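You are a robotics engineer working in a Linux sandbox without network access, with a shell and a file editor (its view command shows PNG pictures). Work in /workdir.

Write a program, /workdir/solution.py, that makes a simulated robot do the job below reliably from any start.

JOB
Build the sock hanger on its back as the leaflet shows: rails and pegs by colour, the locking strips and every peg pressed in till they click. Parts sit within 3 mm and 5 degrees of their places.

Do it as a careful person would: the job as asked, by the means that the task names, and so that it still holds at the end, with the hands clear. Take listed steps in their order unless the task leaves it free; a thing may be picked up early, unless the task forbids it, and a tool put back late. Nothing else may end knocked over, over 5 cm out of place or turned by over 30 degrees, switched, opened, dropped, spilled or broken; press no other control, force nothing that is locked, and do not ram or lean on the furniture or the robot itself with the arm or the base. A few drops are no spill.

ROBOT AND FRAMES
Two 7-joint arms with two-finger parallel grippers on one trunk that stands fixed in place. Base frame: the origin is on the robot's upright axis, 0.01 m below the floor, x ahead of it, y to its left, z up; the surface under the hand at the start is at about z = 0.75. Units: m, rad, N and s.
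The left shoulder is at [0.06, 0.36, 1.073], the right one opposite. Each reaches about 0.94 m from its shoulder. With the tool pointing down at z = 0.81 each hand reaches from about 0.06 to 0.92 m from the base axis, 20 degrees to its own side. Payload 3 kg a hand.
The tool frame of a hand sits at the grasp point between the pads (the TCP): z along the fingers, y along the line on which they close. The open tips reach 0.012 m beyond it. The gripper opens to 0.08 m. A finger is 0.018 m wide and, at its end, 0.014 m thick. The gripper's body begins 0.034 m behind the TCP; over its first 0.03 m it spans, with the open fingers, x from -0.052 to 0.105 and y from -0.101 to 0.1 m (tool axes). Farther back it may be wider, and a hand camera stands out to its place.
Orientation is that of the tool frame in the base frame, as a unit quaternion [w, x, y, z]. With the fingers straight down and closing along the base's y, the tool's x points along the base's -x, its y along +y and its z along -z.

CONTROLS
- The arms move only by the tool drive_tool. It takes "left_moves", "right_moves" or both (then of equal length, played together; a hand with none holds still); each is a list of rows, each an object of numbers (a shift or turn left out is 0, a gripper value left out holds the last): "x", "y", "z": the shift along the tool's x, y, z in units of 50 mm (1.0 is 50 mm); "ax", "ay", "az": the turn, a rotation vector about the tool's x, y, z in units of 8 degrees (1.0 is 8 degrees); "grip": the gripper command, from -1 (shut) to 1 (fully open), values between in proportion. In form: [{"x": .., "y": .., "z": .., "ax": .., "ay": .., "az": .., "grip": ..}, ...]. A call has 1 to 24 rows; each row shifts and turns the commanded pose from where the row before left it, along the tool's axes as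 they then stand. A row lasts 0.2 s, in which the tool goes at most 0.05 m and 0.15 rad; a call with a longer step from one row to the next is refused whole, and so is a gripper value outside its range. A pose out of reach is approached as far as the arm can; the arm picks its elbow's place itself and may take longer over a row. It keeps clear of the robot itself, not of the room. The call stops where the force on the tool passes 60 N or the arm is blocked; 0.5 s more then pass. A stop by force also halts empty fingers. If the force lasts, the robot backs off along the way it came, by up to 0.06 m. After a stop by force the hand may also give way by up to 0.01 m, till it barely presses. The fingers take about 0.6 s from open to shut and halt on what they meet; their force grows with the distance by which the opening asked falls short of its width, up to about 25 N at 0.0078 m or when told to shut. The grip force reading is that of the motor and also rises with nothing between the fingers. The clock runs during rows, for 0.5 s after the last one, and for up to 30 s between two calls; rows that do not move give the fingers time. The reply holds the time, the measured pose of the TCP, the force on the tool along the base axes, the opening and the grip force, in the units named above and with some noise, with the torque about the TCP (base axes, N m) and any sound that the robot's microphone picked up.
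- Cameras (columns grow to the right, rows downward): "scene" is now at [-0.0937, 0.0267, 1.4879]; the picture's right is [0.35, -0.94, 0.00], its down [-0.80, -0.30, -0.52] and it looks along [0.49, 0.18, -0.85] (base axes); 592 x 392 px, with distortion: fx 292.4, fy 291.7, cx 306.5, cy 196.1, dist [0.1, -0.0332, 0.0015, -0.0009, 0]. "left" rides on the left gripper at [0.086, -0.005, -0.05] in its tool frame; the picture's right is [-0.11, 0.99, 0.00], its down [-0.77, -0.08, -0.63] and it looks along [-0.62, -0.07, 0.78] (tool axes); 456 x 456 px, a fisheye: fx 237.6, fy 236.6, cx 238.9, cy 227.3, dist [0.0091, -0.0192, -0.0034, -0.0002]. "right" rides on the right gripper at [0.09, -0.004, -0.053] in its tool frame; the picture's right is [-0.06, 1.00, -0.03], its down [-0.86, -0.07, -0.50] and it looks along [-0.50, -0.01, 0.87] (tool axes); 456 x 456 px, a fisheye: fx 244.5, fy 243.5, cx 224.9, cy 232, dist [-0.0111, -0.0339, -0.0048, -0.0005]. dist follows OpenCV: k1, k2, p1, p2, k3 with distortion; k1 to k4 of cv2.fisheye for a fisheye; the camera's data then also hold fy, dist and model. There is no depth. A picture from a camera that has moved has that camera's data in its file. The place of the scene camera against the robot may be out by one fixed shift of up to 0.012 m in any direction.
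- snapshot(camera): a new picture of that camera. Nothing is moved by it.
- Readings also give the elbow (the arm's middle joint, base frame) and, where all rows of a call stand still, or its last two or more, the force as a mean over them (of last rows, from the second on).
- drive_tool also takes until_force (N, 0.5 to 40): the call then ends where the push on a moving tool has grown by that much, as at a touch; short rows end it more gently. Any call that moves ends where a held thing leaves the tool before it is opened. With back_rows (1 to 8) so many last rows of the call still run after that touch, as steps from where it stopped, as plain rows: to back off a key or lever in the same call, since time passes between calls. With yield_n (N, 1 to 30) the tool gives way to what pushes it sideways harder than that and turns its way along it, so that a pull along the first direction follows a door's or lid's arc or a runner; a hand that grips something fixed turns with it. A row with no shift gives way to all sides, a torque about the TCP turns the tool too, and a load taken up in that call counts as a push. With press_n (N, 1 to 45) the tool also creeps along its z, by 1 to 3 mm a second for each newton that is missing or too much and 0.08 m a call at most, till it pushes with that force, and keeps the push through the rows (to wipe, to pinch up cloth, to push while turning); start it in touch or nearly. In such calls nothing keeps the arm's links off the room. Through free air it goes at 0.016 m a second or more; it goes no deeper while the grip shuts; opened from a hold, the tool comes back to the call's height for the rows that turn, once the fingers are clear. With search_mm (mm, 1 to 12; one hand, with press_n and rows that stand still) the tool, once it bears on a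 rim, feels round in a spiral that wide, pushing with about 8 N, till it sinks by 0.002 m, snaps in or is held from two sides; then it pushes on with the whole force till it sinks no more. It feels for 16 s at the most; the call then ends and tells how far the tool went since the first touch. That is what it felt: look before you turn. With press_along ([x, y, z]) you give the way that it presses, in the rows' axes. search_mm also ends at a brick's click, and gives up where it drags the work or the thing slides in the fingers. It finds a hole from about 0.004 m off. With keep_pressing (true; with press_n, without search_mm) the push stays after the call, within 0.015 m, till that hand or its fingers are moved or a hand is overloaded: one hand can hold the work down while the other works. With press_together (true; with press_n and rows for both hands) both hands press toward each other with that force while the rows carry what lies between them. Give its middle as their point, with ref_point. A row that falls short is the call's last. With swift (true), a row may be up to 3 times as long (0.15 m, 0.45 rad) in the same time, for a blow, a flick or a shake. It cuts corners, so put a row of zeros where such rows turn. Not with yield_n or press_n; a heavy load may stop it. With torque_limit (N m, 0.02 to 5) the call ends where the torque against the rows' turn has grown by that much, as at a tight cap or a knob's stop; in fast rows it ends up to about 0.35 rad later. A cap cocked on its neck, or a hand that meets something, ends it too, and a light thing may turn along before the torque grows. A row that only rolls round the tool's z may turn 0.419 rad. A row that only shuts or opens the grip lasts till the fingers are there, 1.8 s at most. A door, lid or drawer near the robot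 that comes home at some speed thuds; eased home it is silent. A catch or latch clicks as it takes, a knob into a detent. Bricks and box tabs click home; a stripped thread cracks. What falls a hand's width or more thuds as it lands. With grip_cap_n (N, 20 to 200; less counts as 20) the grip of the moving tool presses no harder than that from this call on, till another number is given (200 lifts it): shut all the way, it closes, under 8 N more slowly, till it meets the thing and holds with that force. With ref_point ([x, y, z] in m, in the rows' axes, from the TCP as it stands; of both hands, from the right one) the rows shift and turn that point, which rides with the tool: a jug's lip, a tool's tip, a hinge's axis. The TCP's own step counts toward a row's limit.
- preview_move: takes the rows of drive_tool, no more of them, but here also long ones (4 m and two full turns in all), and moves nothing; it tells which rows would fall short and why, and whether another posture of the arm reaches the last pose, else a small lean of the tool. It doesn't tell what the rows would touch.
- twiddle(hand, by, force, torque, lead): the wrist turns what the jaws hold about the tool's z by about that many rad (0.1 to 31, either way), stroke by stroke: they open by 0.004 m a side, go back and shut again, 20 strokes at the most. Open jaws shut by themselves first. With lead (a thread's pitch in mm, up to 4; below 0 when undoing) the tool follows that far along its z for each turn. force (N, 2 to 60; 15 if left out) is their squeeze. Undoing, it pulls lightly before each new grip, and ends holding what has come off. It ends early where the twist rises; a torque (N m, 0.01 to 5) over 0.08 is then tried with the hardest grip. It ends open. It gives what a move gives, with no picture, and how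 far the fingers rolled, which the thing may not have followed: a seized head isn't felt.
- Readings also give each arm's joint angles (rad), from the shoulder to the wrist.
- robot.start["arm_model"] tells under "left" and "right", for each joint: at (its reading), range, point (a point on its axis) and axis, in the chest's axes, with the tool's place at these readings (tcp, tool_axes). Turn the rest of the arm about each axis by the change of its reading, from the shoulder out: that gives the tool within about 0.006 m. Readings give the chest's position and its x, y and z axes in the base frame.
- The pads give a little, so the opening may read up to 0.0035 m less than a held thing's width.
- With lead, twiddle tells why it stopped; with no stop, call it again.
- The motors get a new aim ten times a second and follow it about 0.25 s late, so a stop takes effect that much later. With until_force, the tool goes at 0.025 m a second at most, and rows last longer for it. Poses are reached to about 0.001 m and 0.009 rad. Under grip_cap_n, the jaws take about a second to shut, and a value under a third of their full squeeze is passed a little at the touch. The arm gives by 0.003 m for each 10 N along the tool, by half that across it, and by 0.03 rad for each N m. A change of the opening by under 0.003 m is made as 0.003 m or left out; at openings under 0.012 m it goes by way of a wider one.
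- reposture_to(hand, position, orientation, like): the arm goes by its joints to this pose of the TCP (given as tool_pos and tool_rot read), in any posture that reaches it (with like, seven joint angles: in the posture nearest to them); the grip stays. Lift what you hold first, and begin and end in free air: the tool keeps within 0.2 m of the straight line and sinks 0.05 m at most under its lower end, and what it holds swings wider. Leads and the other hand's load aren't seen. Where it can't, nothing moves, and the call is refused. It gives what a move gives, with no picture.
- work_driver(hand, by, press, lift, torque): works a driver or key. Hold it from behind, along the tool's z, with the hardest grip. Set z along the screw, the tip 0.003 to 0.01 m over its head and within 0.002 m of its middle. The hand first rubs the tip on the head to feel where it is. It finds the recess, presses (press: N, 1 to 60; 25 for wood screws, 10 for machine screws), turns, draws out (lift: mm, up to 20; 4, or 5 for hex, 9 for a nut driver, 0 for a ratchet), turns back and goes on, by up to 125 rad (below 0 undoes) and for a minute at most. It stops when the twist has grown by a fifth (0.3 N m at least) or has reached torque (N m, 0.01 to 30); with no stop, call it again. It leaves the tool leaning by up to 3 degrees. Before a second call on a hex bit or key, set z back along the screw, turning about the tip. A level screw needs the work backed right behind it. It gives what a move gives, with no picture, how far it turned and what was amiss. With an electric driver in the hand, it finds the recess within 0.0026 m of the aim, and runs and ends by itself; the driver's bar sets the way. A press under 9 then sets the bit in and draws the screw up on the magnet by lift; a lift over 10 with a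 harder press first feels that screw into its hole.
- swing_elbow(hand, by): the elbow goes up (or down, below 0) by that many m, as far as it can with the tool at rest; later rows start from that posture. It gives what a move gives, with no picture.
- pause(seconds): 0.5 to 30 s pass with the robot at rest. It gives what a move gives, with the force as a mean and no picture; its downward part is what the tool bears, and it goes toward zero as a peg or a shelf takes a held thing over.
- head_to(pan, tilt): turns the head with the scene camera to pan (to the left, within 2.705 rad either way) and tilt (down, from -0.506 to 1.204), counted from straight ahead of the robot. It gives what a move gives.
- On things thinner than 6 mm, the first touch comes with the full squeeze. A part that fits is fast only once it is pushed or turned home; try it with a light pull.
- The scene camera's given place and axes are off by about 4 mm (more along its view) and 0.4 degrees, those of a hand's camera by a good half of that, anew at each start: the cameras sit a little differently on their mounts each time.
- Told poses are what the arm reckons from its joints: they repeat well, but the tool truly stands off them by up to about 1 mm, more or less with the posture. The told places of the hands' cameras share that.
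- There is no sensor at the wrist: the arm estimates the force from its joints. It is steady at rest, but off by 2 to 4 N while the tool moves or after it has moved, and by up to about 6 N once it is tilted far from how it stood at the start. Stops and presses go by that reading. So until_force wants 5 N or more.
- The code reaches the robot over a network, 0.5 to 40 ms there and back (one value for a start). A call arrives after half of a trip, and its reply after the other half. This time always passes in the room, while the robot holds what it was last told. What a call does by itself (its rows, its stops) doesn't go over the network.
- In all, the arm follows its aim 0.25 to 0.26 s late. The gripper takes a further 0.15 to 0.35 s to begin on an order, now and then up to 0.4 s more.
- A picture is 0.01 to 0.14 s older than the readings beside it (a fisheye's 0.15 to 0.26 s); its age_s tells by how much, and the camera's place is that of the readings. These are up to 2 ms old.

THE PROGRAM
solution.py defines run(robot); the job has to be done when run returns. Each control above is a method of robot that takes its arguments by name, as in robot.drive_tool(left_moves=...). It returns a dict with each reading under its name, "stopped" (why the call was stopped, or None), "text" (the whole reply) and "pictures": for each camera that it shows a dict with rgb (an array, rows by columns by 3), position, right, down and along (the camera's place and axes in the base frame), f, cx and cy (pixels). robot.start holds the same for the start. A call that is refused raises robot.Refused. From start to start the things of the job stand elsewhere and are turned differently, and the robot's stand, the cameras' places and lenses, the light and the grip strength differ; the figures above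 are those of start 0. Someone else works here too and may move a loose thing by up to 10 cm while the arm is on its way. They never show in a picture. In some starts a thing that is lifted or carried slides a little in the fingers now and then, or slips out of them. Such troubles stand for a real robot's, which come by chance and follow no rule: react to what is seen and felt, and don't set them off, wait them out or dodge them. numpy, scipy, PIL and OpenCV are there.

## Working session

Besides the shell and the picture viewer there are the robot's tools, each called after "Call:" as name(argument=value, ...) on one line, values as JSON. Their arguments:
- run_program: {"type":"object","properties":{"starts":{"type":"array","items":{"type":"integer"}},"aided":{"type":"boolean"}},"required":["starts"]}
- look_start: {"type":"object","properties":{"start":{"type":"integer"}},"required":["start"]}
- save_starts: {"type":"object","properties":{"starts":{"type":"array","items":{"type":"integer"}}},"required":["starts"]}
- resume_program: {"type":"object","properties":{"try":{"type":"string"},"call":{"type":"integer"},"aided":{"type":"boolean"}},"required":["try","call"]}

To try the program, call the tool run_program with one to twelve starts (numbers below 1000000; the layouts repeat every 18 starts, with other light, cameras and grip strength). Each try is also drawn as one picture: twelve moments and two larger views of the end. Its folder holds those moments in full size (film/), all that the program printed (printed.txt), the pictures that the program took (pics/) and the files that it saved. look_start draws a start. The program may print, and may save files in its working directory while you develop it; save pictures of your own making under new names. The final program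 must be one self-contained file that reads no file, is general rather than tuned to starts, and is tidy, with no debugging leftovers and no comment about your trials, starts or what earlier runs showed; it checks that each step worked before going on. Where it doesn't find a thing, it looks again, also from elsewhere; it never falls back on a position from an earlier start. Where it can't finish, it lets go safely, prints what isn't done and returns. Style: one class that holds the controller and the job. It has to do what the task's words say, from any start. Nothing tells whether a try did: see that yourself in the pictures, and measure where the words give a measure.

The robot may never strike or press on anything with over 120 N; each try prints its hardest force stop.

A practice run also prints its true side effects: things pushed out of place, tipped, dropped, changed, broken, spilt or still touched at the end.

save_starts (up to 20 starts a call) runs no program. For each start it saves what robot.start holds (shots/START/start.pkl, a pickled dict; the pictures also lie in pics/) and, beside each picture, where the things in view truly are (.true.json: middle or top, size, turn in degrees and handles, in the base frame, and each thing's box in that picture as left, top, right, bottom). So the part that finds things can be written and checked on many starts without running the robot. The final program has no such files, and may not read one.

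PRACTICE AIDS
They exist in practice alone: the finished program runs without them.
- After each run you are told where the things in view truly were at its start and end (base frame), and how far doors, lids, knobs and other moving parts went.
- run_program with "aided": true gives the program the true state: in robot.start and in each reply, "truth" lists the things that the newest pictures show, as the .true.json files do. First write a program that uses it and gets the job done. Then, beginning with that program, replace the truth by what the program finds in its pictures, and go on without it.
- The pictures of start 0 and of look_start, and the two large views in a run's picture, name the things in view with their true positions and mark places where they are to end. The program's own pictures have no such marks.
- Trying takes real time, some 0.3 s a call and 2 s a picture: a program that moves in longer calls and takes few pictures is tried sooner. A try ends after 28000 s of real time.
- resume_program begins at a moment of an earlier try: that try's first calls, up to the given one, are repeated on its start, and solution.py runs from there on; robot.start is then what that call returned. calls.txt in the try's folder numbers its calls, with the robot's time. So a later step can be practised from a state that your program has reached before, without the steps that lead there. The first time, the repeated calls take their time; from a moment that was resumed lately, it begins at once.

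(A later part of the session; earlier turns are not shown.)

```bash
cd /workdir && sed -n 760,1080p src/d_job.py
```

```text
        for turned, within in ((0, 0.15), (0, 0.15), (25, 0.3), (-25, 0.3), (0, 0.5), (25, 0.5)):
            views = self.look_round(place, 0.13 if part.kind == "peg" else 0.16, turned)
            for other in self.others(part, self.leaflet, self.tin):
                if not other.base and apart(other.pose, place)[0] < 0.2 and not self.measure(other, views):
                    any(self.measure(other, views, guess, *ROUGHLY) for guess in self.guesses(other, views))
            charts = self.charts_of(part, views, within)
            best = max(*self.lying_fits(part, views, charts[:5]), *self.balancing_fits(part, views, charts[4:]),
                       *(self.standing_fit(part.colour, hole, views, self.solids(part)) for hole in holes),
                       key=lambda result: merit(result) - min(tilt(result.pose), 0.1) + 0.2 * bool(result.seat))
            if merit(best) > 0.8 and norm((best.pose - place)[:2, 3]) < 60 * MM:
                part.shape = best.shape
                self.note_seat(part, best.seat, best.pose)
                return
            place = best.pose
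        raise Stuck(f"the {part.name} is nowhere to be seen")

    def inland(self, part, pose):
        """How far the part lies within the piece of table that the kit took up at first."""
        corners = carry(pose, box_corners(part.shape.boxes) * self.scale)[:, :2]
        return min(cv2.pointPolygonTest(self.ground, corner.tolist(), True) for corner in corners)

    def free_places(self, part):
        """Where the part can lie: on the table or across the frame."""
        places = [self.frame.pose @ level(x * MM, y * MM, 0, yaw * DEG)
                  for x, y, yaw in product(range(-150, 151, 50), range(-450, 451, 30), range(0, 360, 45))]
        if part.kind != "peg":
            places += [self.frame.pose @ level(0, 0, FRAME_TOP * self.scale, yaw + np.pi / 2 * (part.kind == "strip"))
                       @ shift(y=y * MM * self.scale) for y, yaw in product(RESTS[part.kind], (0, np.pi))]
        points, half = self.obstacles(part), part.shape.size.max() * self.scale / 2
        needed = np.array([box(half + 15 * MM, 22 * MM, 2 * MM, 0.3)])
        return [place for place in places if box_distance(points, place, needed)[0] > 0
                and (place[2, 3] > self.table + 5 * MM or self.inland(part, place) > 25 * MM)]

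    def set_down(self, part):
        """Lays the held part where it is easy to take up. A peg may be let go at a slant, with one end on the table."""
        leans = [UNTURNED]
        if part.shape is SHAPES["peg"]:
            leans = [shift(-30 * MM) @ turn(y=35 * DEG) @ turned for turned in EITHER_WAY]
        elif part.kind == "peg":
            leans += [shift(z=11 * MM) @ turn(y=slope * DEG) for slope in (18, -18)]
        points, gap = self.obstacles(part), self.width(part) + 18 * MM
        plans = []
        for place, lean in product(self.free_places(part), leans):
            home, near = place @ lean @ inv(self.hold), points[norm(points - place[:3, 3], axis=1) < 0.24]
            again = sum(min(self.strain(hand, place @ shift(z=15 * MM), gap, near), AWKWARD / 2) for hand in HANDS)
            plans.append(Record(cost=self.strain(self.hand, home, gap, near) + again + 3 * tilt(lean), home=home))
        plan = cheapest(plans)
        if plan.cost > 2 * AWKWARD:
            raise Stuck(f"there is no room to lay the {part.name} down")
        self.travel(raised(plan.home, SAG))
        self.touch(plan.home)
        self.let_go(gap)

    def put_by(self, part):
        """Lays the part down, unless it has fallen already, and sees how it lies."""
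        if self.holding():
            self.set_down(part)
        self.find_again(part)

    def present(self, part):
        """Holds the part up between the arms. Returns the other hand's grasp on the face that comes next."""
        giving = inv(self.hold @ righting(part.shape, self.scale))
        if part.kind == "peg":
            taking = level(0, 0, 41 * MM * self.scale + 12 * MM, np.pi * (giving[0, 2] < -0.5))
        else:
            taking = level(carry(giving, (82 * MM, 0, 0))[0], 0, 15 * MM, np.pi * (giving[0, 0] > 0))
        meeting, side = shift(0.45, 0, self.table + 0.2), SIDE[self.hand]
        meeting[:3, :3] = Rotation.align_vectors([(0, side, 1), (0, -side, 1)],
                                                 [giving[:3, 2], taking[:3, 2]])[0].as_matrix()
        self.travel(meeting @ giving)
        return self.pose() @ inv(giving) @ taking

    def hand_over(self, part):
        """Passes a part that lay on a wrong face to the other hand, a quarter turn nearer to upright.

        Where a bar doesn't show that hand its top, the opposite face is offered instead.
        """
        giver, taker = sorted(HANDS, key=lambda hand: hand != self.hand)
        hold, wide, passed = self.hold, self.width(part) + 20 * MM, False
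        sides = [part.shape] + [shape for shape in LYING[part.kind]
                                if shape is not part.shape and shape.righted is part.shape.righted and part.kind != "peg"]
        for lying in sides:
            part.shape = lying
            grasp = self.present(part)
            if not self.holding():
                break
            part.shape, part.pose = lying.righted, part.pose @ righting(lying, self.scale)
            self.hand, self.load, gap = taker, None, self.width(part) + 16 * MM
            self.travel(grasp @ shift(z=0.12), gap)
            if len(sides) == 1 or fit([part], part.pose, [self.look()], self.scale, spread(4, 4, 3, 2, 2, 3)).marked > 0.1:
                passed = self.close_on(part, grasp, gap)
            if passed:
                self.hand = giver
                self.let_go(wide, 0.12)
            self.unwind()
            self.use(taker if passed else giver)
            self.load = part
            if passed:
                break
            self.hold, part.shape = hold, lying
        self.unwind()
        return passed

    def make_room(self, part, cost):
        """Moves a loose peg that makes the grip on a fallen one cost that much. Tells whether there was any."""
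        loose = [peg for peg in self.things if peg.seat and not peg.done]
        plan = self.best_grip(part, choices=GRIPS_TO_FETCH, ignoring=loose)
        if plan.cost > min(cost, BLOCKED) - SLIGHT:
            return False

        def in_way(seat):
            points = carry(site(seat), SHAPES["peg"].hull * self.scale)
            return box_distance(points, part.pose @ plan.grasp, hand_boxes(plan.gap)).min() < 8 * MM

        peg = next((peg for peg in loose if in_way(peg.seat)), None)
        stands = [stand for stand in self.free(self.stands) if not in_way(stand)]
        if peg and self.direct_plan(peg, stands).cost < BLOCKED:
            self.install(peg, stands)
        elif peg and self.take(peg, self.best_grip(peg)):
            self.put_by(peg)
        return peg is not None

    def ways_out(self, part, points):
        """The poses to which a part can be slid without pushing anything."""
        for angle in heading(part.pose) + np.arange(0, 360, 45) * DEG:
            for distance in range(5, 81, 5):
                place = shift(np.cos(angle) * distance * MM, np.sin(angle) * distance * MM) @ part.pose
                if self.jostles(part, part.pose, place, points) or self.inland(part, place) < -20 * MM:
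                    break
                if distance in (5, 10, 20, 45, 80):
                    yield place

    def draw_clear(self, part, cost):
        """Slides a part, with the shut fingertips on its top, to where a grip costs less. Tells whether it did."""
        points, plans = self.obstacles(part), []
        points = points[norm(points - part.pose[:3, 3], axis=1) < 0.3]
        tops = [level(0, y * MM, part.shape.size[2] * self.scale + 12 * MM, yaw * DEG)
                for y, yaw in product((0, 4, -4), range(0, 360, 90))]
        for place in self.ways_out(part, points):
            after = self.best_grip(part, source=place, choices=PLAIN_GRIPS).cost + 30 * apart(place, part.pose)[0]
            for hand, top in product(HANDS, tops):
                strain = max(self.strain(hand, pose @ top, 0.0, points) for pose in (part.pose, place))
                plans.append(Record(cost=after + strain + 200 * abs(top[1, 3]) + 0.3 * (hand != self.hand),
                                    hand=hand, top=top, place=place))
        plan = cheapest(plans)
        if plan.cost > min(cost, BLOCKED) - SLIGHT:
            return False
        self.use(plan.hand)
        self.travel(raised(part.pose @ plan.top, SAG), 0.0)
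        self.touch(part.pose @ plan.top)
        self.drive([plan.place @ inv(part.pose) @ self.pose()], stride=4 * MM, press_n=8)
        self.lift(SAG)
        part.pose = plan.place
        self.find_again(part)
        return True

    def cart(self, goal, edges, angle):
        """Takes the frame by a strip, tips it up on an edge and slides it to the goal.

        An edge is given by its signs along the frame's x and y. The easiest one is used.
        """
        start, gap, plans = self.frame.pose, self.width(self.strips[0]) + 11 * MM, []
        here, there = self.obstacles(*self.strips), self.obstacles(*self.group(self.frame))
        for edge, x, y, z, yaw in product(edges, (BEAM_X, -BEAM_X), (STUD_Y, -STUD_Y), (14, 18, 22), (90, -90)):
            hinge = shift(*np.multiply(edge, FRAME_HALF) * self.scale)
            handle = raised(level(*np.array([x, y, z * MM]) * self.scale, yaw * DEG), 12 * MM)
            arc = [hinge @ turn(-edge[1] * a, edge[0] * a) @ inv(hinge) @ handle for a in np.linspace(0, angle, 9)]
            way = [start @ pose for pose in arc] + [goal @ pose for pose in arc[::-1]]
            plans += [Record(cost=self.strain(hand, way[0], gap, here) + 200 * (handle[2, 3] - FRAME_TOP)
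                             + max(self.strain(hand, pose, gap, there) for pose in way), hand=hand, way=way)
                      for hand in HANDS if np.dot(edge, (x, y)) < 0]
        plan = cheapest(plans)
        if plan.cost > 2 * AWKWARD:
            raise Stuck("neither hand can move the frame")
        self.use(plan.hand)
        self.travel(raised(plan.way[0], LOOK_HEIGHT), gap)
        if self.close_on(self.strips[0], plan.way[0], gap):
            self.drive(plan.way, stride=12 * MM)
            self.let_go(gap)
        self.search(self.frame, [self.look_at(goal, 0.2)])

    def uncover(self, peg):
        """Moves the frame off a peg that has fallen into it, till that peg stands in the block again.

        A peg that rides along on the spine is tipped off it instead.
        """
        place, to_frame = self.frame.pose, inv(self.frame.pose)
        end = -np.sign((to_frame @ self.block.pose)[1, 3])
        asides = [place @ shift(x * MM, (to_frame @ peg.pose)[1, 3] + end * 0.23) for x in (0, 25, -25)]
        self.cart(max(asides, key=lambda aside: min(self.inland(self.frame, aside), 0)), [(0, end)], 16 * DEG)
        self.find_again(peg)
        riding = self.over_frame(peg)
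        if riding:
            peg.base = self.frame
        else:
            self.install(peg, self.free(self.stands))
        for _ in range(3):
            if not close(self.frame.pose, place, 15 * MM, 8 * DEG):
                self.cart(place, [(0, end)], 16 * DEG)
        if riding:
            self.cart(place, [(1, 0), (-1, 0)], 50 * DEG)
            self.find_again(peg)

    def ease(self, part):
        """Makes a part that is hemmed in easier to get at. Tells whether anything was moved."""
        cost = self.best_grip(part, choices=GRIPS_TO_FETCH).cost
        trapped = part.kind == "peg" and cost > AWKWARD
        flat = part.pose[2, 3] < self.table + 8 * MM and tilt(part.pose) < 15 * DEG
        if (trapped and self.make_room(part, cost)) or (flat and cost > AWKWARD / 2 and self.draw_clear(part, cost)):
            return True
        if trapped and self.over_frame(part):
            self.uncover(part)
            return True
        return False

    def retrieve(self, part, seats):
        """Takes up a part that lies on a wrong face. Returns a plan once it is held the right way up."""
        to_pass, to_fetch = (self.best_grip(part, choices=choices) for choices in (GRIPS_TO_PASS_ON, GRIPS_TO_FETCH))
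        passing = to_pass.cost < to_fetch.cost + SLIGHT
        if not self.take(part, to_pass if passing else to_fetch):
            return None
        while passing and part.shape.righted:
            passing = self.holding() and self.hand_over(part)
        if passing:
            for some in (seats, self.free_holes(part)):
                plan = self.onward_plan(some)
                if plan.cost < AWKWARD:
                    return plan
        self.put_by(part)
        return None

    # ------------------------------------------------------------ the steps

    def pick_up(self, part, seats):
        """Returns the plan for the part if it got into a hand, else None."""
        if part.shape is not SHAPES["peg"] and self.ease(part):
            return None
        if part.shape.righted:
            return self.retrieve(part, seats)
        plan = self.plan_for(part, seats)
        return plan if self.take(part, plan) else None

    def install(self, part, seats):
        """Puts a part into one of the seats. Where a peg doesn't click in its own rail, the next seat is tried."""
        untried, firm = list(seats), False
        for _ in range(30):
            if part.done:
                return
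            if not self.load:
                misses = int(part.kind == "peg" and not part.seat)  # a peg that has lain is felt for, as after a miss
                plan, first_hold = self.pick_up(part, self.free(untried, part)), self.hold
                if plan is None:
                    continue
            firm |= untried == [plan.seat]
            self.clicked = False
            inside = self.holding() and (self.seat_peg(part, plan, firm, misses) if part.kind == "peg"
                                         else self.seat_bar(part, plan))
            misses = 0 if inside else misses + 1
            if self.clicked or (inside and part.kind != "peg"):
                self.leave(part, plan)
                part.done = self.lies_flush(part) if part.kind == "rail" else self.clicked or self.press_home(part)
                if not part.done:
                    self.find_again(part)
            elif not self.holding():
                self.find_again(part)
            elif inside and plan.seat in seats and plan.seat.holder is self.block:
                self.leave(part, plan)
                return
            elif inside:
                rest = [seat for seat in self.free(untried) if seat is not plan.seat] or self.free(seats)
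                onward = self.onward_plan(rest)
                if onward.cost > SLIGHT or apart(inv(self.hold), inv(first_hold))[0] > 5 * MM:
                    self.leave(part, plan)
                    untried = rest
                elif self.draw_out(part, plan.seat):
                    untried, plan = rest, onward
            elif self.draw_out(part, plan.seat):
                if misses == (len(NUDGES) if part.kind == "peg" else 3) or tilt(self.hold) > ASKEW:
                    self.put_by(part)
        if not part.done:
            raise Stuck(f"the {part.name} won't go home")

    def next_part(self, step):
        """The part of this step that is easiest to put in, and the seats that it may take."""
        choices = [(part, [seat for seat in self.free(step) if (seat.kind, seat.colour) == (part.kind, part.colour)])
                   for part in self.things if not part.done]
        return min((choice for choice in choices if choice[1]), key=lambda choice: self.direct_plan(*choice).cost)

    def withdraw(self):
        """Lays down what is still held and takes both hands clear of the work."""
        if self.load and self.holding():
            with suppress(Stuck, self.robot.Refused):
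                self.set_down(self.load)
        for self.hand in sorted(HANDS, key=lambda hand: hand != self.hand):
            with suppress(Stuck, self.robot.Refused):
                if self.load:
                    self.touch(at_height(self.pose(), self.table + SAG))
                    self.let_go(self.read("finger_gap") + 8 * MM)
                if self.pose()[2, 3] < self.table + 0.25:
                    self.park()

    def build(self):
        try:
            self.survey()
            for step in self.steps:
                while self.free(step):
                    self.install(*self.next_part(step))
                if step[0].kind == "peg":
                    self.check_row(step)
            print("The sock hanger is built.")
        except (Stuck, self.robot.Refused) as trouble:
            missing = [f"{seat.colour} {seat.kind}" for step in self.steps for seat in step
                       if not any(part.done and part.seat is seat for part in self.things)]
            print(f"Stopped: {trouble}. Not put in: {', '.join(missing) or 'all parts'}.")
        self.withdraw()


def run(robot):
    HangerBuilder(robot).build()
```

```bash
cd /workdir && diff tmp/src_v10/d_job.py src/d_job.py; cat dev/x_log.py; cat dev/x_res.py; cat tmp/x_par.py
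```

```text
718,720c718,719
<     def lying_fits(self, part, views, within):
<         """Fits of a part that lies on any face, on the table or across other things, near where it was lost."""
<         solids = self.solids(part)
---
>     def charts_of(self, part, views, within):
>         """Heights with a map each of the part's colour round where it was lost. Known things are left out."""
724a724,729
>         near = np.hypot(MAP_X[:, None] - part.pose[0, 3], MAP_Y - part.pose[1, 3]) < within + part.shape.size.max() / 2
>         return [(z, top_map(copies, [part.colour], z, self.solids(part)) * near)
>                 for z in self.table + np.arange(8, 63, 9) * MM]
> 
>     def lying_fits(self, part, views, charts):
>         """Fits of a part that lies on any face, on the table or across other things."""
726,728c731
<         near = np.hypot(MAP_X[:, None] - part.pose[0, 3], MAP_Y - part.pose[1, 3]) < within + outline.max()
<         found = sorted((*matches(top_map(copies, [part.colour], z, solids) * near, outline, 1)[0], z)
<                        for z in self.table + np.arange(8, 45, 9) * MM)
---
>         found = sorted((*matches(chart, outline, 1)[0], z) for z, chart in charts)
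736c739
<                 result = fit(lying, guess, views, self.scale, loose, solids, (12, 8, 5, 3, 2, 2))
---
>                 result = fit(lying, guess, views, self.scale, loose, self.solids(part), (12, 8, 5, 3, 2, 2))
739a743,753
>     def balancing_fits(self, part, views, charts):
>         """Fits of a peg that has come to stand on its stem outside the holes."""
>         column = cv2.blur(np.min([chart for _, chart in charts], axis=0), (3, 3))
>         i, j = np.unravel_index(column.argmax(), column.shape)
>         if part.kind == "peg" and column[i, j] > 0.3:
>             peg = thing_of("peg", part.colour)
>             for floor, turned in product((0, BLOCK[2], FRAME_TOP), UPRIGHT.turns):
>                 result = fit([peg], shift(MAP_X[i], MAP_Y[j], self.table + floor * self.scale) @ turned, views,
>                              self.scale, spread(4, 4, 2, 0.2, 0.2, 15), self.solids(part), LEANING.radii)
>                 yield Record(**vars(result), shape=peg.shape, seat=None)
> 
751,754c765,769
<             best = max([*self.lying_fits(part, views, within),
<                         *(self.standing_fit(part.colour, hole, views, self.solids(part)) for hole in holes)],
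<                        key=lambda result: merit(result) - min(tilt(result.pose), 0.1), default=None)
<             if best and merit(best) > 0.8 and norm((best.pose - place)[:2, 3]) < 60 * MM:
---
>             charts = self.charts_of(part, views, within)
>             best = max(*self.lying_fits(part, views, charts[:5]), *self.balancing_fits(part, views, charts[4:]),
>                        *(self.standing_fit(part.colour, hole, views, self.solids(part)) for hole in holes),
>                        key=lambda result: merit(result) - min(tilt(result.pose), 0.1) + 0.2 * bool(result.seat))
>             if merit(best) > 0.8 and norm((best.pose - place)[:2, 3]) < 60 * MM:
758c773
<             place = best.pose if best else place
---
>             place = best.pose
901,906c916,921
<     def cart(self, goal, end):
<         """Takes the frame by a side, tips it up on one end (1 or -1 along its y) and slides it to the goal."""
<         start, gap = self.frame.pose, self.width(self.strips[0]) + 11 * MM
<         hinge = shift(y=end * FRAME_HALF[1] * self.scale)
<         arc = [hinge @ turn(x=-end * angle * DEG) @ inv(hinge) for angle in range(0, 17, 2)]
<         way = [start @ pose for pose in arc] + [goal @ pose for pose in arc[::-1]]
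---
>     def cart(self, goal, edges, angle):
>         """Takes the frame by a strip, tips it up on an edge and slides it to the goal.
> 
>         An edge is given by its signs along the frame's x and y. The easiest one is used.
>         """
>         start, gap, plans = self.frame.pose, self.width(self.strips[0]) + 11 * MM, []
908,912c923,931
<         handles = [raised(level(*np.array([x, -end * STUD_Y, z * MM]) * self.scale, yaw * DEG), 12 * MM)
<                    for x, z, yaw in product((BEAM_X, -BEAM_X), (14, 18, 22), (90, -90))]
<         plan = cheapest(Record(cost=self.strain(hand, start @ handle, gap, here) + 200 * (handle[2, 3] - FRAME_TOP)
<                                + max(self.strain(hand, pose @ handle, gap, there) for pose in way),
<                                hand=hand, handle=handle) for hand, handle in product(HANDS, handles))
---
>         for edge, x, y, z, yaw in product(edges, (BEAM_X, -BEAM_X), (STUD_Y, -STUD_Y), (14, 18, 22), (90, -90)):
>             hinge = shift(*np.multiply(edge, FRAME_HALF) * self.scale)
>             handle = raised(level(*np.array([x, y, z * MM]) * self.scale, yaw * DEG), 12 * MM)
>             arc = [hinge @ turn(-edge[1] * a, edge[0] * a) @ inv(hinge) @ handle for a in np.linspace(0, angle, 9)]
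>             way = [start @ pose for pose in arc] + [goal @ pose for pose in arc[::-1]]
>             plans += [Record(cost=self.strain(hand, way[0], gap, here) + 200 * (handle[2, 3] - FRAME_TOP)
>                              + max(self.strain(hand, pose, gap, there) for pose in way), hand=hand, way=way)
>                       for hand in HANDS if np.dot(edge, (x, y)) < 0]
>         plan = cheapest(plans)
916,918c935,937
<         self.travel(raised(start @ plan.handle, LOOK_HEIGHT), gap)
<         if self.close_on(self.strips[0], start @ plan.handle, gap):
<             self.drive([pose @ plan.handle for pose in way], stride=12 * MM)
---
>         self.travel(raised(plan.way[0], LOOK_HEIGHT), gap)
>         if self.close_on(self.strips[0], plan.way[0], gap):
>             self.drive(plan.way, stride=12 * MM)
923c942,945
<         """Moves the frame off a peg that has fallen into it, till that peg stands in the block again."""
---
>         """Moves the frame off a peg that has fallen into it, till that peg stands in the block again.
> 
>         A peg that rides along on the spine is tipped off it instead.
>         """
927c949
<         self.cart(max(asides, key=lambda aside: min(self.inland(self.frame, aside), 0)), end)
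---
>         self.cart(max(asides, key=lambda aside: min(self.inland(self.frame, aside), 0)), [(0, end)], 16 * DEG)
929c951,954
<         if not self.over_frame(peg):
---
>         riding = self.over_frame(peg)
>         if riding:
>             peg.base = self.frame
>         else:
933,934c958,960
<                 self.cart(place, end)
<         if not peg.seat:
---
>                 self.cart(place, [(0, end)], 16 * DEG)
>         if riding:
>             self.cart(place, [(1, 0), (-1, 0)], 50 * DEG)
969c995
<         if not part.seat and self.ease(part):
---
>         if part.shape is not SHAPES["peg"] and self.ease(part):


class Dev(HangerBuilder):
    def build(self):
        self.log, self.ref, self.seen = [], None, {}
        TAP.log = self.log
        try:
            super().build()
        finally:
            try:
                T = self.robot.snapshot(camera='scene').get('truth') or []
                self.log.append(' tilts ' + ''.join('%d,' % t['tilt'] for t in T if t['tilt'] > 1))
            except Exception as e:
                print(e)
            print('s%.3f G%d' % (self.scale, getattr(self, 'gmax', 0)), ''.join(self.log))
    def drive(self, *a, **k):
        r = super().drive(*a, **k)
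        self.gmax = max(getattr(self, 'gmax', 0), self.read('grasp_force'))
        T = self.reading.get('truth') or []
        if self.load and self.load.kind != 'strip' and not self.load.shape.righted:
            C = [t for t in T if t['name'].startswith(self.load.colour) and t['name'].endswith(self.load.kind)]
            mid = self.load.pose @ shift(z=self.load.shape.size[2] / 2 * self.scale)
            if C:
                t = min(C, key=lambda t: norm(np.array(t['centre']) - mid[:3, 3]))
                e = carry(inv(mid), t['centre']) * 1000
                if norm(e) < 35:
                    TAP.note('        true-believed', np.round(e, 1), 'tilt', t['tilt'], '/ %.1f' % (tilt(self.load.pose) / DEG))
                    p = carry(inv(self.pose()), t['centre']) * 1000
                    if self.ref is None:
                        self.ref = p
                        if t['tilt'] > 2 or abs(e[2]) > 2.8: self.log.append('{kick@%d z%.0f t%d}' % (TAP.n, e[2], t['tilt']))
                    elif norm(p - self.ref) > 2.6:
                        self.log.append('{slid@%d %.0f %.0f t%d}' % (TAP.n, *(p - self.ref)[::2], t['tilt'])); self.ref = p
        if r and 'left the tool' in r: self.log.append('<OUT@%d>' % TAP.n)
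        if 'press_n' in k: self.log.append('w')
        if not self.load: self.ref = None
        if self.reading.get('heard') and 'snap' not in str(self.reading['heard']): self.log.append('<%s@%d>' % (self.reading['heard'], TAP.n))
        return r
    def install(self, part, seats):
        TAP.note('==', part.name); self.log.append(' ' + part.colour[0] + part.kind[0].upper())
        super().install(part, seats)
    def take(self, part, plan):
        TAP.note('-- take', part.name, plan.hand, '%.2f' % plan.cost, _six(plan.grasp), 'gap %.1f' % (plan.gap * 1000), 'to', plan.seat and plan.seat.name); TAP.tag = 'take ' + part.name
        r = super().take(part, plan)
        self.log.append((plan.hand[0] if r else '?') + ('[c%d]' % plan.cost if plan.cost > 9 else ''))
        return r
    def line_up(self, part, plan, *a):
        TAP.tag = 'line ' + part.name
        h0 = self.hold
        r = super().line_up(part, plan, *a)
        TAP.note('   hold changed', _six(inv(h0) @ self.hold))
        d = untwist(inv(h0) @ self.hold) / spread(1, 1, 1, 1, 1, 1)
        if max(abs(d[::2])) > 1.4: self.log.append('(h %.0f %.0f p%.0f)' % tuple(d[::2]))
        return r
    def push_in(self, home, snap=(0, 0)):
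        part = self.load or Record(name='fingers', kind='none')
        e = carry(inv(home), self.pose()[:3, 3]) * 1000
        r = super().push_in(home, snap); TAP.tag = 'after ' + part.name
        TAP.note('   pushed', part.name, '%.1f' % (r * 1000), self.clicked, 'first touch', np.round(e, 1))
        if part.kind == 'peg' and snap == (0, 0): self.log.append('f%.1f' % (STEM * self.scale * 1000 - r * 1000))
        else: self.log.append('!' if self.clicked else '.' if abs(r) < .0027 else '^%.1f@%d' % (r * 1000, TAP.n))
        return r
    def search(self, thing, views):
        TAP.note('-- search', thing.name)
        if len(self.log): self.log.append('(search %s@%d)' % (thing.name, TAP.n))
        return super().search(thing, views)
    def find_again(self, part, *a):
        TAP.note('-- LOST', part.name); self.log.append('(LOST@%d)' % TAP.n); TAP.tag = 'lost ' + part.name
        super().find_again(part, *a)
        face = 'seat' if part.seat else [s is part.shape for s in LYING[part.kind]].index(True)
        TAP.note('   found', face, _six(part.pose)); self.log.append('(face %s t%.0f z%.0f)' % (face, tilt(part.pose) / DEG, (part.pose[2, 3] - self.table) * 1000))
    def hand_over(self, part):
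        TAP.note('-- hand over', part.name)
        r = super().hand_over(part); self.log.append('H' if r else '(hand over failed@%d)' % TAP.n)
        return r
    def make_room(self, part, cost):
        TAP.note('-- make room', part.name); self.log.append('[room@%d c%d' % (TAP.n, min(cost, 999)))
        r = super().make_room(part, cost); self.log.append(']')
        return r
    def draw_clear(self, part, cost):
        n, p = TAP.n, part.pose
        r = super().draw_clear(part, cost)
        if r: self.log.append('(DRAG@%d c%d %s)' % (n, min(cost, 999), np.round(untwist(inv(p) @ part.pose)[[0, 1, 5]] / (MM, MM, DEG))))
        return r
    def cart(self, goal, *a):
        TAP.note('-- cart', _six(goal)); self.log.append('[CART@%d' % TAP.n)
        super().cart(goal, *a); self.log.append(' %s]' % np.round(untwist(inv(goal) @ self.frame.pose)[[0, 1, 5]] / (MM, MM, DEG)))
    def standing_fit(self, colour, seat, views, solids, posture=UPRIGHT, *a):
        r = super().standing_fit(colour, seat, views, solids, posture, *a)
        if posture is LEANING:
            T = [t['tilt'] for t in TAP.shots[-1]['truth'] or [] if 'peg' in t['name'] and norm(np.array(t['centre'])[:2] - r.pose[:2, 3]) < 0.02]
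            TAP.note('   stance %.1f share %.2f true' % (tilt(r.pose) / DEG, r.share), T)
            if tilt(r.pose) > 2.5 * DEG or r.share < 0.45 or sum(T) > 2: self.log.append('/%.1f:%s%s' % (tilt(r.pose) / DEG, '%d' % T[0] if T else '', ' sh%.2f' % r.share if r.share < .5 else ''))
        return r
    def glide(self, goal, gap=None):
        super().glide(goal, gap)
        if self.fell_short(): self.log.append('(SHORT@%d)' % TAP.n)
    def check_row(self, seats):
        TAP.note('-- check row'); TAP.tag = 'row'; self.log.append(' |')
        super().check_row(seats)
    def draw_out(self, *a):
        TAP.tag = 'out'; n = TAP.n; r = super().draw_out(*a)
        if not r: self.log.append('(WEDGED@%d)' % n)
        return r
    def set_down(self, part):
        TAP.note('-- set down', part.name); self.log.append('(down@%d)' % TAP.n)
        return super().set_down(part)
    def press_home(self, part):
        TAP.note('-- press home', part.name); self.log.append('P')
        return super().press_home(part)


_peg_swing = peg_swing
def peg_swing(*a):
    r = _peg_swing(*a); TAP.note('   swing %.1f' % (r / DEG))
    if abs(r) > 2 * DEG: TAP.log.append('s%.0f' % (r / DEG))
    return r


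_Logged = Dev


class Dev(_Logged):
    def survey(self):
        st = _pickle.load(open('/workdir/runs/%s/state.pkl' % RUN, 'rb'))
        for k in ('reading', 'log', 'ref', 'seen'): st.pop(k)
        vars(self).update(st)
        for t in self.things: t.shape = SHAPES[t.kind]
        self.hand, self.load = HAND, None
        if FRAME: self.note_pose(self.frame, level(*FRAME[:2], self.table, FRAME[2] * DEG))
        if self.ground is None:
            corners = np.concatenate([carry(pose, box_corners(boxes)) for pose, boxes in self.solids(self.tin)] + [carry(self.frame.pose, [(-.1, .45, 0), (.1, .45, 0)])])
            self.ground = cv2.convexHull(np.float32(corners[:, :2]))
        part = next(t for t in self.things if t.name == PART)
        part.pose, part.done = level(*PLACE, self.table, 0), False
        self.find_again(part)
        step = next(s for s in self.steps if (s[0].kind, s[0].colour) == (part.kind, part.colour))
        self.install(part, self.free(step))
        self.steps = []
RUN, HAND, FRAME, PART, PLACE = '048_start175', 'right', (0.561, 0.120, 8), 'yellow peg 10', (0.554, 0.175)
```

```bash
cd /workdir && cat src/a_geometry.py
```

```text
"""Builds the sock hanger: rails, then locking strips, then the pegs colour by colour.

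Every thing is found by matching its outline in a top-down map of the pictures, and measured by
fitting the edges of its model. A held part and its seat are measured in one and the same picture.

Poses are 4 x 4 matrices in the base frame. A hand's frame sits at the TCP, with z toward the
wrist, y along the closing line and x away from the camera. A part's frame has z up from its
underside and y across the two faces by which it is gripped. Sizes are those of a kit of scale 1.
"""
from contextlib import suppress
from itertools import product
from types import SimpleNamespace as Record

import cv2
import numpy as np
from numpy.linalg import inv, norm
from scipy.ndimage import gaussian_filter1d
from scipy.spatial.transform import Rotation

MM = 0.001
DEG = np.pi / 180

COLOURS = ("blue", "yellow", "green", "pink")  # in the order of the leaflet's steps
HUES = {  # middle and half width in degrees, least saturation
    "blue": (215, 28, 0.36), "yellow": (55, 14, 0.36), "green": (122, 42, 0.23),
    "pink": (334, 30, 0.14), "orange": (27, 15, 0.46), "wood": (33, 14, 0.22),
}

FRAME_HALF = (100 * MM, 140 * MM)
FRAME_TOP = 22 * MM
BEAM_X = 90 * MM
STUD_Y, STUD_HEIGHT = 72 * MM, 7 * MM
SLOT_Y = (108 * MM, 36 * MM, -36 * MM, -108 * MM)
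SLOT_FLOOR = 8 * MM
RAIL = (186 * MM, 16 * MM, 13.6 * MM)
STRIP = (260 * MM, 20 * MM, 11.6 * MM)
HOLE_X = (52 * MM, 0.0, -52 * MM)
BLOCK = (160 * MM, 200 * MM, 16.3 * MM)
BLOCK_HOLES = tuple(product((-55 * MM, 0.0, 55 * MM), (-75 * MM, -25 * MM, 25 * MM, 75 * MM)))
PEG = (20.4 * MM, 12 * MM, 71.2 * MM)
PEG_FLANK = np.array([(10.2, 15), (7.65, 43), (7.95, 58), (4, 71.2)]) * MM  # x and z
PEG_FOOT = np.array([(2.2, 0, 0), (7.5, 0, 9), (10.2, 0, 15)]) * MM  # corners of stem, collar and flank
STEM = 9 * MM
LEAFLET_WIDTH, LEAFLET_HEIGHT, LEAFLET_LEAN = 420 * MM, 297 * MM, 30 * DEG
TIN = (210 * MM, 210 * MM, 110 * MM)


# ---------------------------------------------------------------- poses

def shift(x=0.0, y=0.0, z=0.0):
    pose = np.eye(4)
    pose[:3, 3] = x, y, z
    return pose


def turn(x=0.0, y=0.0, z=0.0):
    pose = np.eye(4)
    pose[:3, :3] = cv2.Rodrigues(np.array([x, y, z], float))[0]
    return pose


def twist(six):
    return shift(*six[:3]) @ turn(*six[3:6])


def untwist(pose):
    return np.r_[pose[:3, 3], Rotation.from_matrix(pose[:3, :3]).as_rotvec()]


def carry(pose, points):
    return np.asarray(points, float) @ pose[:3, :3].T + pose[:3, 3]


def wrap(angle, period=2 * np.pi):
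    return (angle + period / 2) % period - period / 2


def heading(pose):
    return np.arctan2(pose[1, 0] - pose[0, 1], pose[0, 0] + pose[1, 1])


def tilt(pose):
    return np.arccos(np.clip(pose[2, 2], -1, 1))


def level(x, y, z, yaw):
    return shift(x, y, z) @ turn(z=yaw)


def raised(pose, by):
    return shift(z=by) @ pose


def at_height(pose, z):
    return raised(pose, z - pose[2, 3])


def apart(first, second):
    """The distance and the angle between two poses."""
    six = untwist(inv(first) @ second)
    return norm(six[:3]), norm(six[3:])


def close(first, second, distance, angle):
    return bool(np.all(np.array(apart(first, second)) < (distance, angle)))


def unit(vectors):
    return vectors / (norm(vectors, axis=-1, keepdims=True) + 1e-12)


def spread(x, y, z, about_x, about_y, about_z):
    """How far a pose may be off along and about its own axes, given in mm and degrees."""
    return np.array([x * MM, y * MM, z * MM, about_x * DEG, about_y * DEG, about_z * DEG])


UNTURNED = np.eye(4)
EITHER_WAY = UNTURNED, turn(z=np.pi)
TOOL_TO_HAND = turn(y=np.pi)


# ---------------------------------------------------------------- shapes
# A shape has boxes (lowest and highest corner), which hide what is behind them, a skin of points
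# that the hands keep clear of, and edge samples.
# A sample has seven rows: point, tangent, normal and extent of either face, and (cue, 0, 0).
# Holes and dots are marks: they tell a bar's top from its other faces.

OUTLINE, CREASE, HOLE, DOT = range(4)


def edge(start, end, face, other=None, step=3 * MM):
    start, end = np.array(start, float), np.array(end, float)
    length = norm(end - start)
    along = (end - start) / length
    other = other or (-np.array(face[0]), face[1])
    margin = min(2 * MM, length / 4)
    count = int(np.clip(length / step, 5, 40))
    return [[start + along * s, along, *face, *other, (OUTLINE, 0, 0)]
            for s in np.linspace(margin, length - margin, count)]


def ring(x, y, z, radius, cue, outward=2.5 * MM):
    samples = []
    for angle in np.arange(0, 360, 15) * DEG:
        out = np.array([np.cos(angle), np.sin(angle), 0])
        samples.append([(x, y, z) + out * radius, (-out[1], out[0], 0), (0, 0, 1), out * outward,
                        (0, 0, -1), out * outward, (cue, 0, 0)])
    return samples


def prism(outline, low, high, breadth, rims=(0, 1), skip=(), step=3 * MM):
    """The edges of an upright prism with a counter-clockwise outline."""
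    corners = np.c_[np.array(outline, float), np.zeros(len(outline))]
    sides = np.roll(corners, -1, 0) - corners
    normals = unit(np.cross(sides, (0, 0, 1)))
    samples = []
    for i, (corner, side, normal) in enumerate(zip(corners, sides, normals)):
        for rim in () if i in skip else rims:
            up = np.array([0, 0, 2 * rim - 1.0])
            start = corner + (0, 0, (low, high)[rim])
            samples += edge(start, start + side, (up, -normal * breadth),
                            (normal, -up * (high - low)), step)
        if len(rims) == 2:
            samples += edge(corner + (0, 0, low), corner + (0, 0, high), (normal, side),
                            (normals[i - 1], -sides[i - 1]), step)
    return samples


def rectangle(half_x, half_y, x=0.0, y=0.0):
    return [(x + i * half_x, y + j * half_y) for i, j in ((1, -1), (1, 1), (-1, 1), (-1, -1))]


def box(half_x, half_y, low, high, x=0.0, y=0.0):
    return (x - half_x, y - half_y, low), (x + half_x, y + half_y, high)


def box_corners(boxes):
    return np.array([corner for limits in boxes for corner in product(*limits.T)])


def box_tops(boxes, step=6 * MM):
    """Points spread over the top faces of the boxes."""
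    points = []
    for low, high in boxes:
        xs, ys = (np.linspace(low[i], high[i], 2 + int((high[i] - low[i]) / step)) for i in (0, 1))
        points += product(xs, ys, [high[2]])
    return np.array(points)


def shape_of(samples, boxes, size, skin=None):
    boxes, skin = np.array(boxes, float), box_tops(boxes) if skin is None else skin
    return Record(edges=np.array(samples, float), boxes=boxes, size=np.array(size), skin=skin,
                  hull=np.r_[skin, box_corners(boxes)], side=np.eye(4), righted=None)


def moved_edges(pose, samples):
    samples = np.array(samples, float)
    samples[:, :6] = samples[:, :6] @ pose[:3, :3].T
    samples[:, 0] += pose[:3, 3]
    return samples


def slab_shape(size, rings):
    half = size[0] / 2, size[1] / 2
    samples = prism(rectangle(*half), 0, size[2], min(size[1], 20 * MM))
    for x, y, radius, cue in rings:
        samples += ring(x, y, size[2], radius, cue)
    return shape_of(samples, [box(*half, 0, size[2])], size)


def frame_shape():
    (outer, end), inner, back, half = FRAME_HALF, 80 * MM, 93.6 * MM, 8.6 * MM
    beam = [(inner, -end), (outer, -end), (outer, end), (inner, end)]
    for y in SLOT_Y:
        beam += [(inner, y + half), (back, y + half), (back, y - half), (inner, y - half)]
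    samples = prism(rectangle(9 * MM, 128 * MM), 0, 6 * MM, 18 * MM, rims=(1,), skip=(1, 3))
    boxes = [box(9 * MM, 128 * MM, 0, 6 * MM)]
    for side in (1, -1):
        samples += prism(side * np.array(beam), 0, FRAME_TOP, 10 * MM, rims=(1,))
        samples += prism(rectangle(inner, 6 * MM, y=side * 134 * MM), 0, 12 * MM, 12 * MM,
                         rims=(1,), skip=(0, 2))
        for y in SLOT_Y:
            border = y + side * 12 * MM
            samples += edge((-7 * MM, border, 6 * MM), (7 * MM, border, 6 * MM),
                            ((0, 0, 1), (0, side * 6 * MM, 0)))
        boxes += [box(10 * MM, end, 0, FRAME_TOP, x=side * BEAM_X),
                  box(inner, 6 * MM, 0, 12 * MM, y=side * 134 * MM)]
        boxes += [box(3 * MM, 3 * MM, FRAME_TOP, FRAME_TOP + STUD_HEIGHT, side * BEAM_X, y)
                  for y in (STUD_Y, -STUD_Y)]
    return shape_of(samples, boxes, (2 * outer, 2 * end, FRAME_TOP))


def peg_shape():
    outline, half = np.r_[PEG_FLANK, PEG_FLANK[::-1] * (-1, 1)], PEG[1] / 2
    body = prism(outline, -half, half, 5 * MM, skip=(len(outline) - 1,), step=1.5 * MM)
    stem = prism(rectangle(2.2 * MM, 2.2 * MM), 0, STEM, 4 * MM)
    boxes = [box(9.5 * MM, half, STEM, 36 * MM), box(8 * MM, half, 36 * MM, 62 * MM),
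             box(6 * MM, half, 62 * MM, PEG[2]), box(2.5 * MM, 2.5 * MM, 0, STEM)]
    return shape_of([*moved_edges(turn(x=np.pi / 2), body), *(row for row in stem if row[0][2] < STEM)], boxes, PEG)


def leaflet_shape():
    """The sheet leans back from its foot line, which runs along y."""
    half = LEAFLET_HEIGHT / 2, LEAFLET_WIDTH / 2
    stand = shift(z=4.5 * MM) @ turn(y=LEAFLET_LEAN - np.pi / 2) @ shift(x=half[0])
    samples = moved_edges(stand, prism(rectangle(*half), -0.01 * MM, 0, 20 * MM, rims=(1,)))
    return shape_of(samples, [box(20 * MM, half[1], 0, 5 * MM, x=20 * MM)], (0, LEAFLET_WIDTH, 0),
                    carry(stand, box_tops([box(*half, 0, 0)], 9 * MM)))


def lying_shape(shape, quarters, righted, rest=UNTURNED):
    """The shape in a frame that has x along it and z up from the face on which it lies.

    `side` is that frame within the shape's own, `righted` the shape a quarter turn nearer to upright.
    """
    side = turn(y=-np.pi / 2 * (shape.size[2] > shape.size[0])) @ turn(x=quarters * np.pi / 2)
    size = abs(shape.size @ side[:3, :3])
    side = shift(z=shape.size[2] / 2) @ side @ shift(z=-size[2] / 2) @ rest
    lying = shape_of(moved_edges(inv(side), shape.edges), np.sort(carry(inv(side), shape.boxes), axis=1), size)
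    lying.side, lying.righted = side, righted
    return lying


def righting(lying, scale):
    """The frame of the shape that is a quarter turn nearer to upright, within that of the lying one."""
    return twist(untwist(inv(lying.side) @ lying.righted.side) * np.repeat((scale, 1), 3))


def ways_to_lie(kind):
    shape = SHAPES[kind]
    if kind == "peg":
        tapered_flank = shift(z=1.1 * MM) @ turn(y=-3 * DEG)
        return [lying_shape(shape, 0, shape, tapered_flank), lying_shape(shape, 1, shape)]
    sides = [lying_shape(shape, quarters, shape) for quarters in (1, -1)]
    return [shape, *sides, lying_shape(shape, 2, sides[0])]


def hand_boxes(gap):
    """Four boxes round the gripper's body, its camera and the wrist, then six round the fingers."""
    boxes = [box(24 * MM, 102 * MM, 34 * MM, 50 * MM), box(32 * MM, 104 * MM, 50 * MM, 130 * MM),
             box(79 * MM, 22 * MM, 34 * MM, 70 * MM, x=-26 * MM), box(50 * MM, 50 * MM, 130 * MM, 270 * MM)]
    for side in (1, -1):
        for thick, low, high in ((14, -12, 8), (20, 8, 15), (27, 15, 34)):
            boxes.append(box(10 * MM, thick * MM / 2, low * MM, high * MM,
                             y=side * (gap + thick * MM) / 2))
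    return np.array(boxes)


SHAPES = {
    "frame": frame_shape(),
    "rail": slab_shape(RAIL, [(x, 0, 3.2 * MM, HOLE) for x in HOLE_X]),
    "strip": slab_shape(STRIP, [(x, 0, 5 * MM, DOT) for x in (STUD_Y, -STUD_Y)]),
    "block": slab_shape(BLOCK, []),
    "peg": peg_shape(),
    "leaflet": leaflet_shape(),
    "tin": shape_of([], [box(TIN[0] * x, TIN[1] * y, 0, TIN[2]) for x, y in ((0.5, 0.2), (0.38, 0.38), (0.2, 0.5))], TIN),
}
LYING = {kind: ways_to_lie(kind) for kind in ("rail", "strip", "peg")}


def squared(hold, height):
    """A part's pose in the hand once the pads have centred it and turned it parallel to them."""
    along, across = unit(hold[:3, 0] * (1, 0, 1)), (0, np.sign(hold[1, 1]), 0)
    pose = shift(*carry(hold, (0, 0, height / 2)) * (1, 0, 1))
    pose[:3, :3] = np.c_[along, across, np.cross(along, across)]
    return pose @ shift(z=-height / 2)


def thing_of(kind, colour, number=""):
    """A thing on the table. Its base is the frame or the block, if it sits in one of them."""
    return Record(name=f"{colour} {kind} {number}".strip(), kind=kind, colour=colour, shape=SHAPES[kind],
                  pose=None, base=None, seat=None, done=False)


def hidden(eye, points, pose, boxes, slack=2 * MM):
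    """Which points lie behind one of the boxes, seen from the eye. A box round the eye hides nothing."""
    back = inv(pose)
    eye = carry(back, eye)
    rays = carry(back, points) - eye + 1e-9
    first, second = ((boxes[:, None, i] - eye) / rays for i in (0, 1))
    enter, leave = np.minimum(first, second).max(2), np.maximum(first, second).min(2)
    return ((enter < leave) & (enter > 0) & (enter < 1 - slack / norm(rays, axis=1))).any(0)


def box_distance(points, pose, boxes):
    """The least distance from the points to each box, below zero where a point is inside."""
    local, distances = pose[:3, :3].T @ (points - pose[:3, 3]).T, []
    for low, high in boxes[..., None]:
        beyond = np.maximum(low - local, local - high)
        depth = beyond.max(0).min(initial=1.0)
        distances.append(depth if depth < 0 else np.sqrt((np.maximum(beyond, 0) ** 2).sum(0).min(initial=1.0)))
    return np.array(distances)
```

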